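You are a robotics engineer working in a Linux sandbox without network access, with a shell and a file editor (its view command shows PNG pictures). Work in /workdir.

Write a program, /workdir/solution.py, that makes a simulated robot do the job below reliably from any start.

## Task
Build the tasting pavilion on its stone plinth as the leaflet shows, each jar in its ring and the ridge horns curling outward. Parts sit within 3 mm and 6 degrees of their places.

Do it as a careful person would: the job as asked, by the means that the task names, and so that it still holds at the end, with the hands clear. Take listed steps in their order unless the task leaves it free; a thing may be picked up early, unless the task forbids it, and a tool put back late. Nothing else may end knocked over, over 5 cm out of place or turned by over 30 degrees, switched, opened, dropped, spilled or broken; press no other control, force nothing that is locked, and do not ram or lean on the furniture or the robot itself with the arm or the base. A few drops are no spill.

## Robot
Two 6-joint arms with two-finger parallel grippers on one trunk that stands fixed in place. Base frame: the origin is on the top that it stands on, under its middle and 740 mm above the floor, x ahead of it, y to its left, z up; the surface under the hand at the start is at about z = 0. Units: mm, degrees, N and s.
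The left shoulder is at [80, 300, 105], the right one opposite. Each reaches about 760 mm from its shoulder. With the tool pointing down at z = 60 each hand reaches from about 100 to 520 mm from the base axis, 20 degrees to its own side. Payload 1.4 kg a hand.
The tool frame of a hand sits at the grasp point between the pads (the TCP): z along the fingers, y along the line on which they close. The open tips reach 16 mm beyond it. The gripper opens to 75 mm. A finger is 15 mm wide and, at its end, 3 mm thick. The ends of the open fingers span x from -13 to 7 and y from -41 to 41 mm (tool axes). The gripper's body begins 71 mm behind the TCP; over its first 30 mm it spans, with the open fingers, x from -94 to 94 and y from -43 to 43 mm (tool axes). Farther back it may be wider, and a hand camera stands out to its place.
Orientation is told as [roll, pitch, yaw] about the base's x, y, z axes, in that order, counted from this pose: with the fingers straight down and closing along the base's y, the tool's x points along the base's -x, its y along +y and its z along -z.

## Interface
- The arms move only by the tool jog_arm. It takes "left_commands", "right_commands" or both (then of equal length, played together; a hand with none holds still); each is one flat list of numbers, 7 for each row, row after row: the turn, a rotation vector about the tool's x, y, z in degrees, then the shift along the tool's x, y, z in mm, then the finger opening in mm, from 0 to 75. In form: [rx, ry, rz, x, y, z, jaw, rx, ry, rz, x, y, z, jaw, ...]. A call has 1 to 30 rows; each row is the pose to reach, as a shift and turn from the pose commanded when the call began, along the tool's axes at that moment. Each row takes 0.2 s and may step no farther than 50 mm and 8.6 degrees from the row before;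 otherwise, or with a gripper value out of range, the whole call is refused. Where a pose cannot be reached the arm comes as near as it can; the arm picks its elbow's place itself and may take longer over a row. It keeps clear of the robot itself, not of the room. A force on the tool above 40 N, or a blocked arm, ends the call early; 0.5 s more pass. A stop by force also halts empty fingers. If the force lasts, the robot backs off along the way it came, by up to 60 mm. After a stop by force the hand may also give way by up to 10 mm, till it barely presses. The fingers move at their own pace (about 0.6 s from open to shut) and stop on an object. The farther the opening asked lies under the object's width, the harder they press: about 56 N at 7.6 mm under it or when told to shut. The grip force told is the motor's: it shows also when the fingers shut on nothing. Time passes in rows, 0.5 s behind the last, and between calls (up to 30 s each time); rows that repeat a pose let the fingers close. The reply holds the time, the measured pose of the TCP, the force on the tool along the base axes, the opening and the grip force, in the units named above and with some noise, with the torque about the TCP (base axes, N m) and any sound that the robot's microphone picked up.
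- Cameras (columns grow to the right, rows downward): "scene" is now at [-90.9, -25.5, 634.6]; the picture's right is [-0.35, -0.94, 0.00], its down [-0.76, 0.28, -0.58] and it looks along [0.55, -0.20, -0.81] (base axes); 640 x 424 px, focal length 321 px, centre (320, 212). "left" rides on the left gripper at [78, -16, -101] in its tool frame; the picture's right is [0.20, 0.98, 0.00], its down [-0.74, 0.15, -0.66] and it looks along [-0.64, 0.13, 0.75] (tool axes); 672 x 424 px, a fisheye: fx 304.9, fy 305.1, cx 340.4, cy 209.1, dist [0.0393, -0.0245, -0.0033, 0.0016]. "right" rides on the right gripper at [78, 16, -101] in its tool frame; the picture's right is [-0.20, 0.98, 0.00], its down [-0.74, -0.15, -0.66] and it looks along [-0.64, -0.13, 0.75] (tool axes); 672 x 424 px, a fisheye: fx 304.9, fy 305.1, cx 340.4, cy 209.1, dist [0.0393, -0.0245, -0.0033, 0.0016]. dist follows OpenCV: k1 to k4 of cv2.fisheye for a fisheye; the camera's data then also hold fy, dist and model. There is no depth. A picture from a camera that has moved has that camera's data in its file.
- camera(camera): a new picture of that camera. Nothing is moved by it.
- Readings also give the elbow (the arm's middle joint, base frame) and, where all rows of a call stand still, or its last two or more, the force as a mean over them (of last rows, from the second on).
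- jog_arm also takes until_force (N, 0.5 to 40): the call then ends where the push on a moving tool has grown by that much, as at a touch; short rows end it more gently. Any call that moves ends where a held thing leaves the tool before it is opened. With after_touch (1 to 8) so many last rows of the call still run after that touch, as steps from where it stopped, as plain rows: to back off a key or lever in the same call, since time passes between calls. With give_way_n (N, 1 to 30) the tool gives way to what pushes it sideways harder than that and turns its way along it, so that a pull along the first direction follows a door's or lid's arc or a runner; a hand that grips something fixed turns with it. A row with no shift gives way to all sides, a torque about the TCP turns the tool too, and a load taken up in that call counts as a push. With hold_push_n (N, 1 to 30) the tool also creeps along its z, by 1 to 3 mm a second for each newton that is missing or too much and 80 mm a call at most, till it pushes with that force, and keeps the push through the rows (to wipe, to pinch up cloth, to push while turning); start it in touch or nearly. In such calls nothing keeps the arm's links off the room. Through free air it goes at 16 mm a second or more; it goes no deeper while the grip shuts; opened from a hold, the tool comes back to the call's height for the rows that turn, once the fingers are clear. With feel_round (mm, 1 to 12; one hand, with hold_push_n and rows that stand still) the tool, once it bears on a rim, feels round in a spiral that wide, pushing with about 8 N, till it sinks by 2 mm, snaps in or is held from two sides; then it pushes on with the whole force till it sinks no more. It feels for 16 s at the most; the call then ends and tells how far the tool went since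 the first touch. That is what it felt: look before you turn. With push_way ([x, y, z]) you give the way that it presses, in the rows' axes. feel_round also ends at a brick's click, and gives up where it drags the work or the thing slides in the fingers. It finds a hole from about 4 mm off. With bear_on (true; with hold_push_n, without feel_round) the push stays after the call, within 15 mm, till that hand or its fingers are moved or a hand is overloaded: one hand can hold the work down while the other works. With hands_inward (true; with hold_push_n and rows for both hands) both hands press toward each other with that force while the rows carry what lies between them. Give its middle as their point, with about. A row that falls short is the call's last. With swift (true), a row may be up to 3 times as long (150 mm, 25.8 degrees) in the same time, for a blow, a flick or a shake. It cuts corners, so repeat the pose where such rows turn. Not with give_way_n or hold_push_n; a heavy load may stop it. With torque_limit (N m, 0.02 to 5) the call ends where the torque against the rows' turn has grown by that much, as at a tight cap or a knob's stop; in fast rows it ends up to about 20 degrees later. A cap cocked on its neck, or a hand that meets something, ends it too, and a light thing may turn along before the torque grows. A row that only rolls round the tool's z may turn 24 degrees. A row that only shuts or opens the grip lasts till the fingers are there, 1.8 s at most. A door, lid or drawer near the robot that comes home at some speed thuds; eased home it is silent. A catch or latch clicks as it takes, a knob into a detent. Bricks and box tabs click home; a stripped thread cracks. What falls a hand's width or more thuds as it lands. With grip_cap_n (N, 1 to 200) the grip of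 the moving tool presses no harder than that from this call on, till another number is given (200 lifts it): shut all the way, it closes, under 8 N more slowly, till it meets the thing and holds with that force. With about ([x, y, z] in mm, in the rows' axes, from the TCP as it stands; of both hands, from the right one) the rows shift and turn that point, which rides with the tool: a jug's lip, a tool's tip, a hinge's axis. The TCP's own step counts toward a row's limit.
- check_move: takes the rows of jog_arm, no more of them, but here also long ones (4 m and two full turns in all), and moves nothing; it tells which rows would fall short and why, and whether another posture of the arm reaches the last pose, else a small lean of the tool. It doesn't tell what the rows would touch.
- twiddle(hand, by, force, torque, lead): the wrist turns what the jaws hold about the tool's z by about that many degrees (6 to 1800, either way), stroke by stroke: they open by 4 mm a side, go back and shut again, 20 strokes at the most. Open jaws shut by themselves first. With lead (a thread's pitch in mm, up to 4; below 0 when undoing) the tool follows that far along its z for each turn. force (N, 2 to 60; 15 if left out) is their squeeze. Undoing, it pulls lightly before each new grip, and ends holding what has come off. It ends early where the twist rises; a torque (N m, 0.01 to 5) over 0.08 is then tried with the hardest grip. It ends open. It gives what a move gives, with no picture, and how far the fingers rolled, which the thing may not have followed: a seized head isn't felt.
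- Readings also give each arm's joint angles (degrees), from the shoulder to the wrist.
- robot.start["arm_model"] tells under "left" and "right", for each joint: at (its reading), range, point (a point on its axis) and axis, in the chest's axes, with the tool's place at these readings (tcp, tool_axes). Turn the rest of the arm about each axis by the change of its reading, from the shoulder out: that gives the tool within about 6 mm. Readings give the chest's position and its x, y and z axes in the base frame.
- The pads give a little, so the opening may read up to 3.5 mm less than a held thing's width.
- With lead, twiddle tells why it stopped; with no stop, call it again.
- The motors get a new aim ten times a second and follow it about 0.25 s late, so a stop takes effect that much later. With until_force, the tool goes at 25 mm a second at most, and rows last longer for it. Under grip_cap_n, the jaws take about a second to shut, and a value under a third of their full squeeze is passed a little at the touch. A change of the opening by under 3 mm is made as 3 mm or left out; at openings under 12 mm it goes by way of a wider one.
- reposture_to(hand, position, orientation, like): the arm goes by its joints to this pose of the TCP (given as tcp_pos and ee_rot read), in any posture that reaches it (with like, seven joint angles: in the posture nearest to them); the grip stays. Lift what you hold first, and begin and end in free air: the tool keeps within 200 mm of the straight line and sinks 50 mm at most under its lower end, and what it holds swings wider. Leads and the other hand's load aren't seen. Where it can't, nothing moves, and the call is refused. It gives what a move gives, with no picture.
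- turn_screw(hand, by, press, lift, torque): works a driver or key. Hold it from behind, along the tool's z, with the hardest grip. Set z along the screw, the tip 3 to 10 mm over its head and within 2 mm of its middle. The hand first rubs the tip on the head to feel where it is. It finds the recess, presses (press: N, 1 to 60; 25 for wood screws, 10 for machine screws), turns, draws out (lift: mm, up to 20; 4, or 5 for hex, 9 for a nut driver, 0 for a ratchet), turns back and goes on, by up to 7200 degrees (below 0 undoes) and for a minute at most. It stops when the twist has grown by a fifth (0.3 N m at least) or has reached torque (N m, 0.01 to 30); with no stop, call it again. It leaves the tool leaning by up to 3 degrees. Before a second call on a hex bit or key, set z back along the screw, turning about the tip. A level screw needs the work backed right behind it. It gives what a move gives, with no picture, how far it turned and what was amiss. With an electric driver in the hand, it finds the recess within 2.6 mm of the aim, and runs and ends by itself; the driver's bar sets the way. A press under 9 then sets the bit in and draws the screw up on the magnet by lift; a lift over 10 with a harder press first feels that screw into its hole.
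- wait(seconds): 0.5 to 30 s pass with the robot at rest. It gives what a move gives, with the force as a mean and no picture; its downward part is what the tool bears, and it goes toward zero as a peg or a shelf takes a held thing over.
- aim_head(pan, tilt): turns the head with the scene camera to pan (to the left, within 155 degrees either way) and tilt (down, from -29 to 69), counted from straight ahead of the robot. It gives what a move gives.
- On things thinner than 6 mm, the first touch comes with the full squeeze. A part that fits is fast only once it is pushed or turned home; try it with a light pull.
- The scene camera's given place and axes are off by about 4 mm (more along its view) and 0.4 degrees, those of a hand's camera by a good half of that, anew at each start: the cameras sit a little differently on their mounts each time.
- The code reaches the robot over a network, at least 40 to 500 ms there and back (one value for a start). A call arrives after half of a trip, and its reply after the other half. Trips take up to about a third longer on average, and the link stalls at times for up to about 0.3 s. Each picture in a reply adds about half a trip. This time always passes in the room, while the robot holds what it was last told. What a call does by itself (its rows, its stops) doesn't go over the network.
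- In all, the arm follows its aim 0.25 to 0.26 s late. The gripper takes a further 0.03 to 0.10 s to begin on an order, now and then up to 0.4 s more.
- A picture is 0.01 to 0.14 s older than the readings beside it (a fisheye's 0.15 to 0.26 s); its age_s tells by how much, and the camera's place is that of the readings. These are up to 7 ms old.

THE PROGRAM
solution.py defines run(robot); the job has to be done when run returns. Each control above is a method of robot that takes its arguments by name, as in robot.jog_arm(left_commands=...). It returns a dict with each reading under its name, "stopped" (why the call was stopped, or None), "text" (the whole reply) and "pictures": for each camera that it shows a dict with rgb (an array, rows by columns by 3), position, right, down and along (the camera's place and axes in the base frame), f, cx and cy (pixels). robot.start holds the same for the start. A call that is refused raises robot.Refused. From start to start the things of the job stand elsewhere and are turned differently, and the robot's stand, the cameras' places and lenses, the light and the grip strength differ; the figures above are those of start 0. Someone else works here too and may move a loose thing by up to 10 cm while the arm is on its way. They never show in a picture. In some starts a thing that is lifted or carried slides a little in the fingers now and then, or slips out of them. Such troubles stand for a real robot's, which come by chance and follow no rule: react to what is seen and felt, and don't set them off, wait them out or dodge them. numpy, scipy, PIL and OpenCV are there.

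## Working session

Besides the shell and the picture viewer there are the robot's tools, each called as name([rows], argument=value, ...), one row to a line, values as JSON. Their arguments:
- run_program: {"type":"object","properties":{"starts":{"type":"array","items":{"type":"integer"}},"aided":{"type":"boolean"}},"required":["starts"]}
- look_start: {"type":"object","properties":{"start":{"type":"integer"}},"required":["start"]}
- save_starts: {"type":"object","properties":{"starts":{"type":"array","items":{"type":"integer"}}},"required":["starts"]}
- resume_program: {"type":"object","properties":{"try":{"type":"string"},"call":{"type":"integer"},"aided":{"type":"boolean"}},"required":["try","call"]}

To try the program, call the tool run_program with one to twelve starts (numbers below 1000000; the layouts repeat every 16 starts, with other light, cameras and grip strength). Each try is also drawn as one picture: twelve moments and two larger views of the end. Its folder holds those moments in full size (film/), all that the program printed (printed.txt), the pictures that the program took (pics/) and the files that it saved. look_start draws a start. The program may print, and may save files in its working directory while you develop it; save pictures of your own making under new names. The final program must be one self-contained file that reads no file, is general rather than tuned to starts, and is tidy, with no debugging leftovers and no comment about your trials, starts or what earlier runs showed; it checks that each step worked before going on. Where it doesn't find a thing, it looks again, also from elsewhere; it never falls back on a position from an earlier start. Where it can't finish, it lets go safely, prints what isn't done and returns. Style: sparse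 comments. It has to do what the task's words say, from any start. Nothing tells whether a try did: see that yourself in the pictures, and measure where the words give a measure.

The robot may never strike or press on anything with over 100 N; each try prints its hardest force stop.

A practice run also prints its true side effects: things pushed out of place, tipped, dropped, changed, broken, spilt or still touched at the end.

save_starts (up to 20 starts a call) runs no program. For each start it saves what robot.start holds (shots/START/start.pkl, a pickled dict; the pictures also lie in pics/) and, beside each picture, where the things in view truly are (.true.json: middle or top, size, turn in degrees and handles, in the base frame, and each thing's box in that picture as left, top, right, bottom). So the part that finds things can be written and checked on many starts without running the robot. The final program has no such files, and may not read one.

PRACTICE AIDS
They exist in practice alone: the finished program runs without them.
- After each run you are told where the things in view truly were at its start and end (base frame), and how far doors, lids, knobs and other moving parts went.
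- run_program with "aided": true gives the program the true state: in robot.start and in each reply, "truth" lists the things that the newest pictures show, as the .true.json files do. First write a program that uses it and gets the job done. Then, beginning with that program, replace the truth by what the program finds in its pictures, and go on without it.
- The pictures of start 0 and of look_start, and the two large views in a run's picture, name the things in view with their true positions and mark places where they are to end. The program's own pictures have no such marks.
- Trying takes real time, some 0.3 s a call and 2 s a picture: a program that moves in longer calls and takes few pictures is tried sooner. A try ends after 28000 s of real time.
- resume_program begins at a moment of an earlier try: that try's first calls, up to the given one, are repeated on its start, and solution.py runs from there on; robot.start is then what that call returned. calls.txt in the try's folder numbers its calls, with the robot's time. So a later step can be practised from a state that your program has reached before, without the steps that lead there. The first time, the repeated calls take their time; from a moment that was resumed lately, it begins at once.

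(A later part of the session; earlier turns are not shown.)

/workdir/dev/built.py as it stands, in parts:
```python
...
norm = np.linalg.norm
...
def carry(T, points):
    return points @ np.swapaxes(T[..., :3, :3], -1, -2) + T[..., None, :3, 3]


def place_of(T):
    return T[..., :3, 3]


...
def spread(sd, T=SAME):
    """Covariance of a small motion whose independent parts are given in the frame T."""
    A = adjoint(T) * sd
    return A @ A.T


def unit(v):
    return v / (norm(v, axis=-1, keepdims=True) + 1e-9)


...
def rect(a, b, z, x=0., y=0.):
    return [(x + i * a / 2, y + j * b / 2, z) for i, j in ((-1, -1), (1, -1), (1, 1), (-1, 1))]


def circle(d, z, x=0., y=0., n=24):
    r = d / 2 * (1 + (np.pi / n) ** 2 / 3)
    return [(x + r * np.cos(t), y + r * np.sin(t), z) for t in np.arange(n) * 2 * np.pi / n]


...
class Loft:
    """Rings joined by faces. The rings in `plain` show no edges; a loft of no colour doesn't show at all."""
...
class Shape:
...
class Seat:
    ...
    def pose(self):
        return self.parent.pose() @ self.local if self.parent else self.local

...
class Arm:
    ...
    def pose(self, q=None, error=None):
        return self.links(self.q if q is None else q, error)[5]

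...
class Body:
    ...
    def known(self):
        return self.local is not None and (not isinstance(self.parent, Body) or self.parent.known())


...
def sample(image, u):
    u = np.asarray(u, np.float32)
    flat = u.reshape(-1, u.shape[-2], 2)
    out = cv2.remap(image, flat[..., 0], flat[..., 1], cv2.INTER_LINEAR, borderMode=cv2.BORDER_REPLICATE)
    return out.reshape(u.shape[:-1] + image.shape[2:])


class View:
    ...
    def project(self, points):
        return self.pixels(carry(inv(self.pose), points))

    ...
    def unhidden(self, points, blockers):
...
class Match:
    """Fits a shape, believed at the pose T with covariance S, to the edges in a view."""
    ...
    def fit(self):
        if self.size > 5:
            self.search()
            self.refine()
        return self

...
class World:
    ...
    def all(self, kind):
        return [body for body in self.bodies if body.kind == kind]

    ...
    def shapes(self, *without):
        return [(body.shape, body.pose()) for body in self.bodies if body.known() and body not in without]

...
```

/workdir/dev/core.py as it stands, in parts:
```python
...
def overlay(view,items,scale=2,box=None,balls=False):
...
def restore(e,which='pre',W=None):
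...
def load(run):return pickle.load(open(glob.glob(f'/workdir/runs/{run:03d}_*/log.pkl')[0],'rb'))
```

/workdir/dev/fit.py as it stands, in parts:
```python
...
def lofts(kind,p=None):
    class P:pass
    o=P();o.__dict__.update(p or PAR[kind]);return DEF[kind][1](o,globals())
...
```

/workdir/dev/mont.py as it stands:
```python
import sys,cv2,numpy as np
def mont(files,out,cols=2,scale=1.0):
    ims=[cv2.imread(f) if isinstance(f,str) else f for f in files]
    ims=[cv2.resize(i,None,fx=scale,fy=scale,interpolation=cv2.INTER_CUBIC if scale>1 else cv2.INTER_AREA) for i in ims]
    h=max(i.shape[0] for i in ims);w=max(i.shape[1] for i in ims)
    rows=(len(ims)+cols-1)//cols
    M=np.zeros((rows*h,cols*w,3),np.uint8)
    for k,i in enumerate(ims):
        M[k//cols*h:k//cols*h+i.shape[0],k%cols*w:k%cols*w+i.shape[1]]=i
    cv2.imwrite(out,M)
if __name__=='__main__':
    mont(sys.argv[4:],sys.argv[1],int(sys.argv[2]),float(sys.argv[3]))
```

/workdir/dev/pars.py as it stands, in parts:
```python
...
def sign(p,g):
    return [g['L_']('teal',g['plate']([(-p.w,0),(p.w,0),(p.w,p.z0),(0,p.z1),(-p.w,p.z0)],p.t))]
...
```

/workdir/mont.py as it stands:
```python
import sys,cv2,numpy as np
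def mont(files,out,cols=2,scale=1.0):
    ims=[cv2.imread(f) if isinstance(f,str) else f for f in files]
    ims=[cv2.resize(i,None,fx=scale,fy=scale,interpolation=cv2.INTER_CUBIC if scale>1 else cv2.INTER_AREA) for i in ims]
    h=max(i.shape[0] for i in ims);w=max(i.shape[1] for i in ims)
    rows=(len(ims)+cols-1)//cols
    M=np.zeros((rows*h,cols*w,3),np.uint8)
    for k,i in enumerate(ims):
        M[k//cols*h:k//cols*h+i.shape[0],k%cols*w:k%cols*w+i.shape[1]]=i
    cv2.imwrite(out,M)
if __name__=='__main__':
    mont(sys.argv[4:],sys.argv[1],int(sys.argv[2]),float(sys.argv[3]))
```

View /workdir/v/a.png

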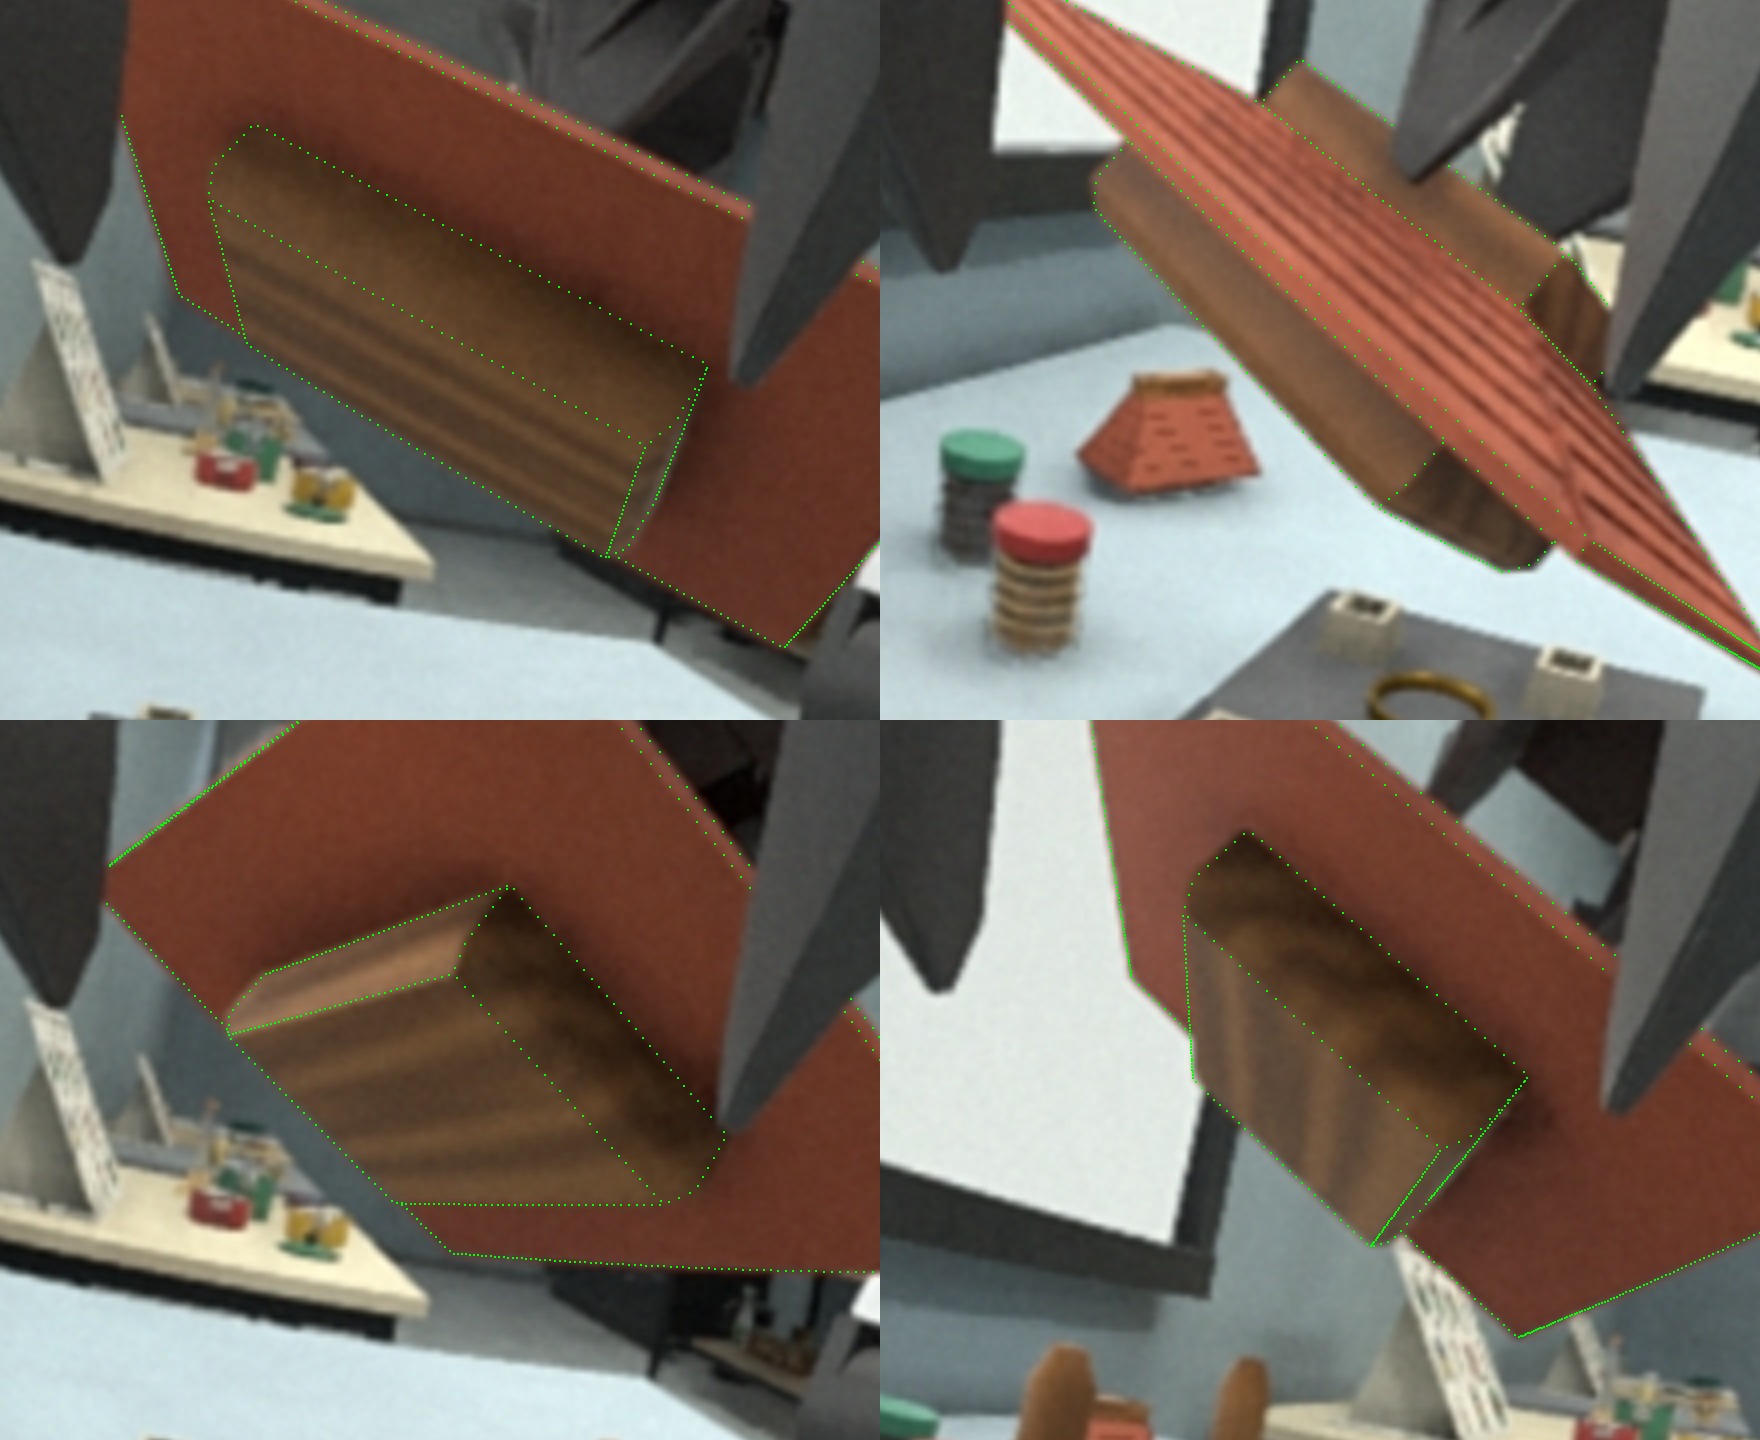

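View /workdir/v/b.png

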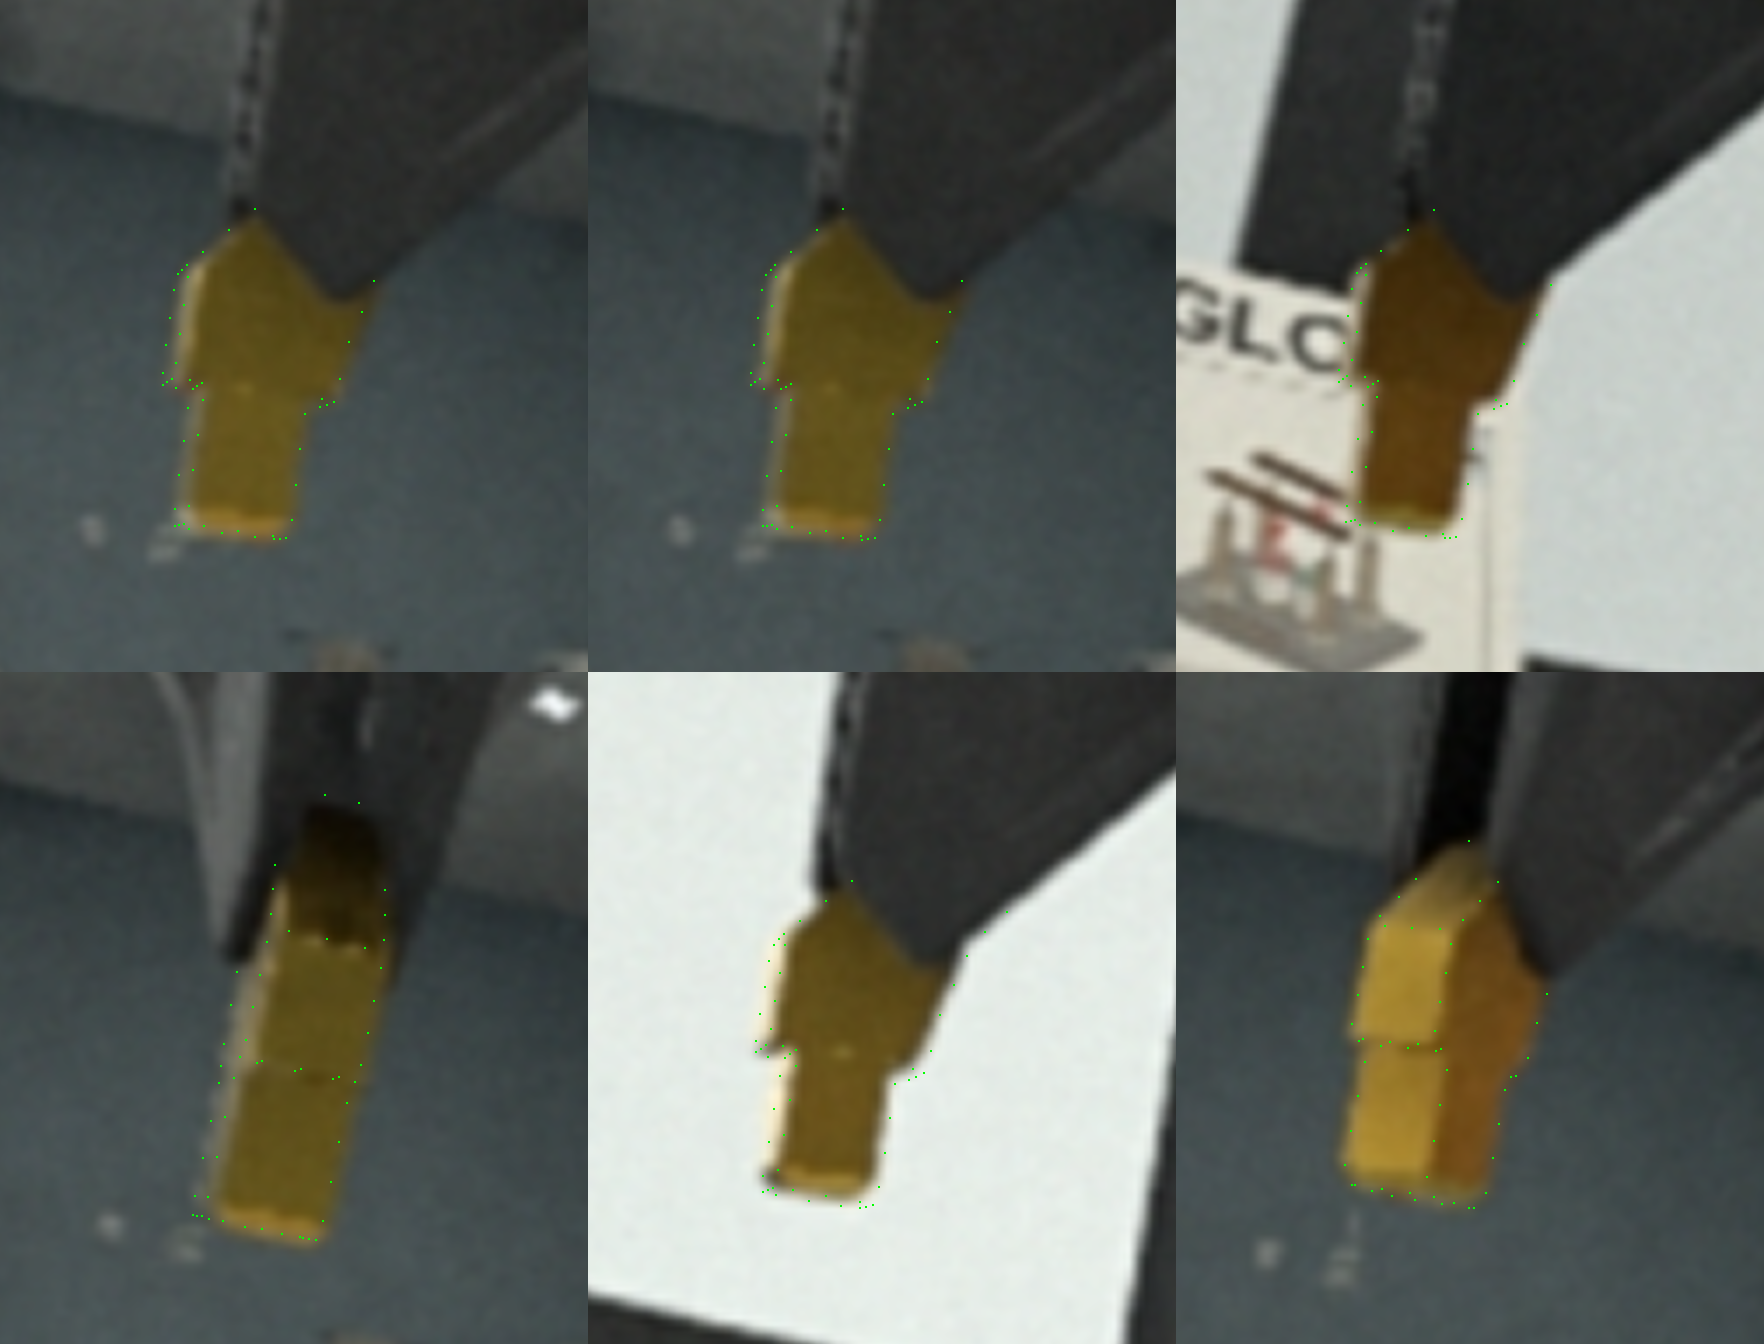

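```bash
cd /workdir/dev; cat ../runs/010_start0/printed.txt | cut -c1-220 | tail -45; cat > g3.py <<'E'
from core import *
L=load(10)
o=[]
for i in (32,33,34,35,36,39):
    W,v=restore(L[i],'post');b=W.all('horn')[0];T=b.pose()
    u=v.project(carry(T,np.array([[0,-3,16.]])))[0];u=np.array([672,424])-u
    x,y=u.astype(int);im=overlay(v,W.shapes(),5,(x-58,y-58,x+58,y+58));o.append(im)
L=load(8)
sh=Shape([Loft('tile', [rect(61.6, 103.8, 12.1), rect(61.6, 103.8, 15.2), rect(16, 66.5, 61.6)]),
                   Loft('teak', [rect(16, 64, 61.6), rect(16, 64, 74.2)]),Loft('teak',[rect(21,55,0),rect(25,59,3),rect(25,59,12.1)])])
for i in (31,32):
    W,v=restore(L[i],'post');b=W.all('steep roof')[0]
    m=Match(v,sh,b.pose(),spread(np.array([3,3,5,1,1,1.])),v.blockers).fit();print(m.move,m.support,m.colour)
    T=m.pose();u=v.project(carry(T,np.array([[0,0,20.]])))[0];u=np.array([672,424])-u
    x,y=u.astype(int);im=overlay(v,[(sh,T)],4,(x-72,y-72,x+72,y+72));o.append(im)
mont(o,'../v/b.png',3)
E
python g3.py
```

```text
  look 14 n33 left 0.3s rack(362,0.67,0.99,2.5) post!(43,0.70,0.35,1.2) sign!(55,0.75,0.37,2.7)
  look 15 n36 left 0.2s plin(880,0.71,0.94,1.1)
  look 16 n39 left 0.2s rack(410,0.74,0.97,0.9)
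  look 17 n41 left 0.2s plin(831,0.68,0.93,1.7)
[ 0.28  0.26 -0.21 -0.03 -0.24  2.04  0.03  0.07  0.34  6.01 -4.86 -0.27  0.29 -0.69  0.02  0.05  0.66  0.48  0.15 -1.29  1.63  1.12 -0.17  0.17 -0.04 -0.    0.   -0.   -0.    0.   -0.  ]
  look 18 n44 scene 0.3s 
  look 19 n47 right 0.1s wide(326,0.76,0.97,0.6)
  look 20 n49 right 0.1s wide(344,0.74,0.96,1.5)
  look 21 n51 right 0.1s wide(350,0.76,0.96,1.0)
at [-0.52 -0.77 -3.69  0.09 -0.38  0.12] [0.3, -0.2, 0.8]
gripped wide roof 49.5 [-0.5  -0.94 -3.54  0.27 -0.25  0.05] [-0.1, -1.6, 2.0]
  look 22 n54 right 0.1s wide(337,0.76,0.94,1.7)
  look 23 n56 right 0.1s wide(337,0.73,0.95,0.5)
vantages 16 [0.36 0.39 0.39]
left hand would fall short: row 1 (row 1: joint 4 at its end (1 is at the shoulder); short by 569.0 mm and 143.0 degrees; another posture of the arm reaches the last pose)
  look 24 n60 left 0.2s wide!(190,0.74,0.43,2.4)
every row is in reach
  look 25 n63 left 0.2s wide!(208,0.69,0.39,2.4)
every row is in reach
  look 26 n66 left 0.2s wide(253,0.73,0.76,1.4)
  look 27 n70 right 0.1s wide(338,0.74,0.97,0.4)
vantages 20 [0.27 0.35 0.39]
left hand would fall short: row 1 (row 1: joint 4 at its end (1 is at the shoulder); short by 571.0 mm and 142.0 degrees; another posture of the arm reaches the last pose)
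  look 28 n74 left 0.2s wide!(187,0.74,0.45,2.5)
every row is in reach
  look 29 n77 left 0.2s wide(178,0.67,0.55,2.3)
every row is in reach
  look 30 n80 left 0.2s wide(236,0.76,0.98,0.7)
down [1.2, -0.7, 3.5] [ 0.5   1.94 -3.68 -0.31  0.31 -0.1 ]
  look 31 n87 right 0.2s wide(330,0.75,0.97,3.7)
  look 32 n90 right 0.2s horn(35,0.69,0.74,2.4)
  look 33 n92 right 0.2s horn(39,0.73,0.66,1.7)
  look 34 n94 right 0.2s horn(42,0.74,0.68,1.0) horn!(30,0.77,0.49,0.9)
at [-1.43 -0.12 -1.37  0.03 -0.31 -0.23] [-0.7, -0.5, 0.7]
gripped horn 7.0 [-1.26  0.07 -1.36  0.02 -0.28 -0.2 ] [-0.7, -1.2, 0.1]
  look 35 n97 right 0.2s horn(43,0.66,0.92,0.8)
  look 36 n100 right 0.2s horn(46,0.69,0.61,1.1)
  look 37 n103 left 0.2s horn!(43,0.67,0.40,1.7)
  look 38 n105 left 0.2s horn!(43,0.67,0.40,1.7)
  look 39 n109 right 0.2s horn(46,0.65,0.85,0.7)
  look 40 n112 left 0.1s horn(39,0.70,0.65,1.6)
  look 41 n115 left 0.2s horn!(47,0.68,0.41,2.2)
  look 42 n119 right 0.2s horn(47,0.71,0.70,0.7)
  look 43 n122 left 0.1s horn(44,0.73,0.53,3.2)
  look 44 n124 left 0.2s horn(51,0.70,0.90,3.4)
[ 0.86  0.34  0.35 -0.07 -0.05  0.58] 0.6769441016918114 0.9757629
[ 3.19  1.03  0.69  0.07 -0.67  0.72] 0.6790391253456184 0.9476906
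```

View /workdir/v/b.png

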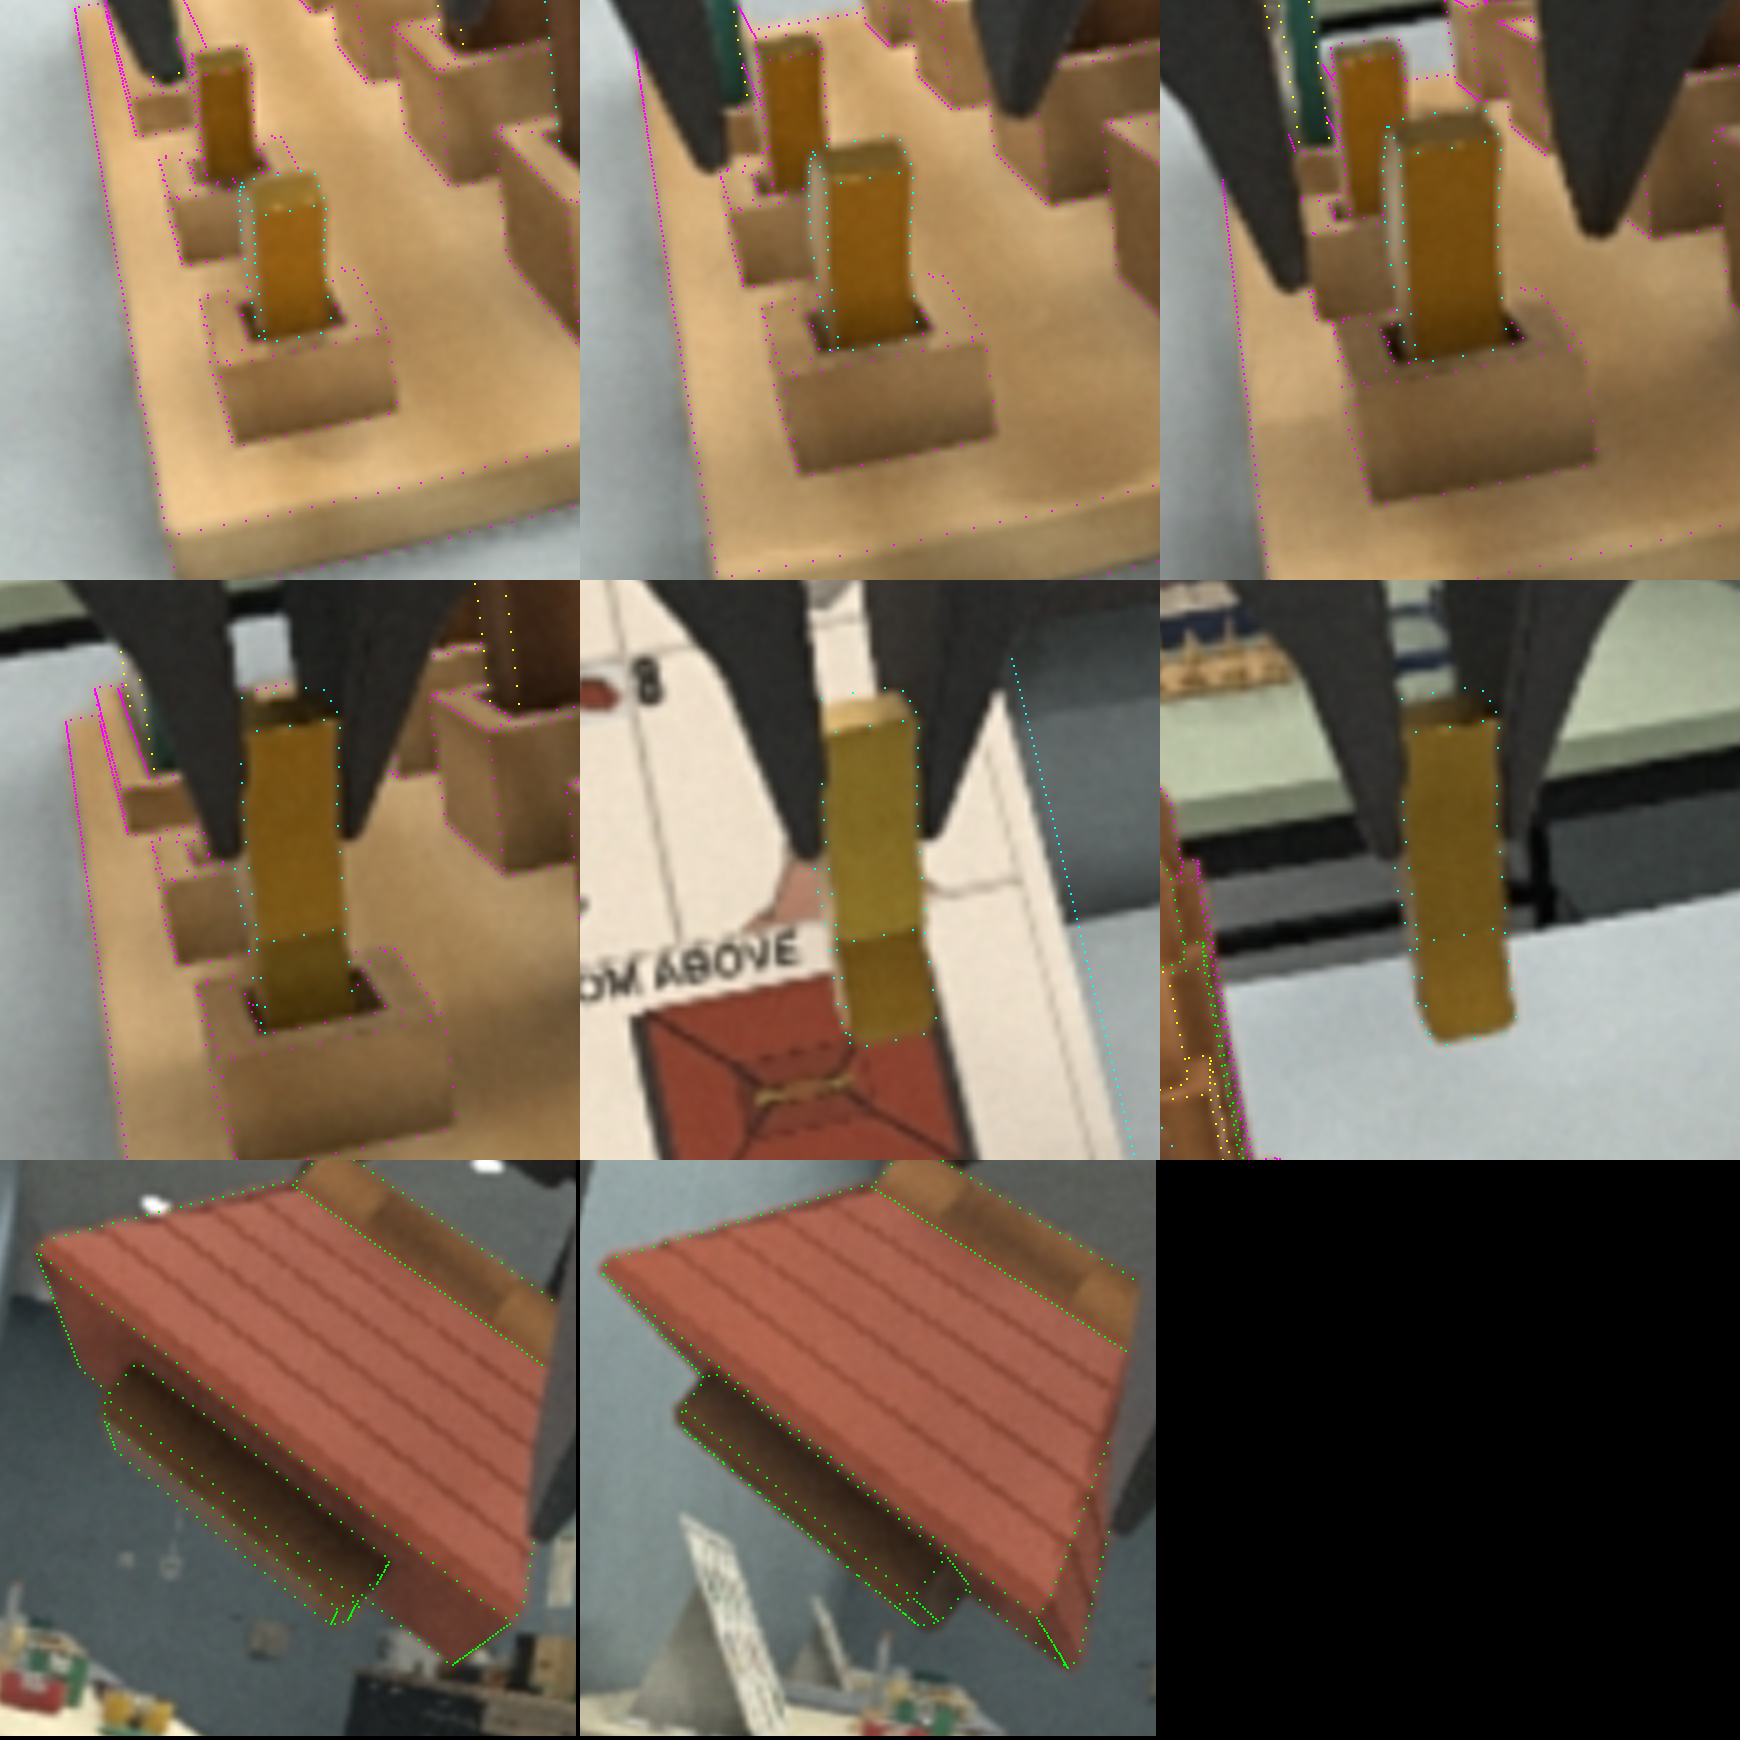

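```bash
cd /workdir/dev; cat > g4.py <<'E'
from core import *
c=[]
for run in (5,6,7,8,10):
    try:L=load(run)
    except Exception as e: print(run,e);continue
    for i,e in enumerate(L):
        if not isinstance(e,dict) or 'post' not in e or e['cam']=='scene':continue
        W,v=restore(e,'post')
        for b in W.all('horn'):
            if not b.known():continue
            T=b.pose();p=carry(T,np.array([[0,-6,26.]]))
            d=place_of(v.pose)-p[0]
            if v.unhidden(p,v.blockers+W.shapes(b))[0]:
                c.append((abs(unit(d)@T[:3,0])**2/norm(d),run,i,v,T,b))
c.sort(key=lambda t:-t[0]);o=[]
for s,run,i,v,T,b in c[:8]:
    print(run,i,1/s)
    g=np.mgrid[40:-2:-.1,15:-25:-.1]
    side=np.sign((place_of(v.pose)-place_of(T))@T[:3,0])*4
    P=np.dstack([np.full(g[0].shape,side),g[1],g[0]])
    im=np.ascontiguousarray(sample(v.rgb,v.project(carry(T,P)))[...,::-1]).astype(np.uint8)
    for y,z in b.shape.lofts[0].rings[0][:,1:]:cv2.circle(im,(int((15-y)*10),int((40-z)*10)),2,(255,0,0),-1)
    o.append(im)
mont(o,'../v/b.png',4)
E
python g4.py; cat ../shots/0/pics/*scene*.true.json | python -c "
import json,sys
for t in json.load(sys.stdin)['things']:print({k:v for k,v in t.items() if k!='box'})" | cut -c1-250
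```

```text
10 10 260.199599335776
8 10 262.12484677990994
8 10 363.82317582428703
10 10 366.2690979070182
7 16 381.62134150265223
10 16 455.30344694174687
8 16 455.6247798671253
7 16 598.2024237078442
{'name': 'teak post', 'centre': [294.0, 128.0, 79.0], 'size': [16.0, 16.0, 138.0], 'yaw': -90.0, 'tilt': 0, 'foot_top_z': [10.0, 149.0]}
{'name': 'teak post', 'centre': [295.0, 68.0, 79.0], 'size': [16.0, 16.0, 138.0], 'yaw': -90.0, 'tilt': 0, 'foot_top_z': [10.0, 149.0]}
{'name': 'teak post', 'centre': [295.0, 8.0, 79.0], 'size': [16.0, 16.0, 138.0], 'yaw': -90.0, 'tilt': 0, 'foot_top_z': [10.0, 149.0]}
{'name': 'teak post', 'centre': [295.0, -52.0, 79.0], 'size': [16.0, 16.0, 138.0], 'yaw': -90.0, 'tilt': 0, 'foot_top_z': [10.0, 149.0]}
{'name': 'jam tasting jar', 'centre': [503.0, -306.0, 32.0], 'size': [44.0, 44.0, 63.0], 'yaw': 1.0, 'tilt': 0, 'foot_top_z': [0.0, 63.0]}
{'name': 'choco tasting jar', 'centre': [581.0, -364.0, 32.0], 'size': [44.0, 44.0, 63.0], 'yaw': -53.0, 'tilt': 0, 'foot_top_z': [0.0, 63.0]}
{'name': 'long beam', 'centre': [403.0, 8.0, 6.0], 'size': [190.0, 18.0, 12.0], 'yaw': -90.0, 'tilt': 0, 'foot_top_z': [0.0, 12.0]}
{'name': 'long beam', 'centre': [149.0, 156.0, 6.0], 'size': [190.0, 18.0, 12.0], 'yaw': 92.0, 'tilt': 0, 'foot_top_z': [0.0, 12.0]}
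{'name': 'short beam', 'centre': [479.0, 34.0, 6.0], 'size': [146.0, 18.0, 12.0], 'yaw': 86.0, 'tilt': 0, 'foot_top_z': [0.0, 12.0]}
{'name': 'short beam', 'centre': [400.0, -119.0, 6.0], 'size': [146.0, 18.0, 12.0], 'yaw': 5.0, 'tilt': 0, 'foot_top_z': [0.0, 12.0]}
{'name': 'wide roof', 'centre': [297.0, -621.0, 31.0], 'size': [224.0, 176.0, 61.0], 'yaw': 168.0, 'tilt': 0, 'foot_top_z': [0.0, 61.0]}
{'name': 'steep roof', 'centre': [562.0, -542.0, 37.0], 'size': [104.0, 62.0, 74.0], 'yaw': 64.0, 'tilt': 0, 'foot_top_z': [0.0, 74.0]}
{'name': 'ridge horn', 'centre': [245.0, -13.0, 27.0], 'size': [23.0, 8.0, 33.0], 'yaw': -90.0, 'tilt': 0, 'foot_top_z': [10.0, 43.0]}
{'name': 'ridge horn', 'centre': [245.0, -68.0, 27.0], 'size': [23.0, 8.0, 33.0], 'yaw': -90.0, 'tilt': 0, 'foot_top_z': [10.0, 43.0]}
{'name': 'tasting sign', 'centre': [242.0, 98.0, 35.0], 'size': [90.0, 5.0, 50.0], 'yaw': -90.0, 'tilt': 0, 'foot_top_z': [10.0, 60.0]}
{'name': 'stone plinth', 'centre': [307.0, -300.0, 21.0], 'size': [250.0, 195.0, 42.0], 'yaw': -90.0, 'tilt': 0, 'foot_top_z': [0.0, 42.0]}
```

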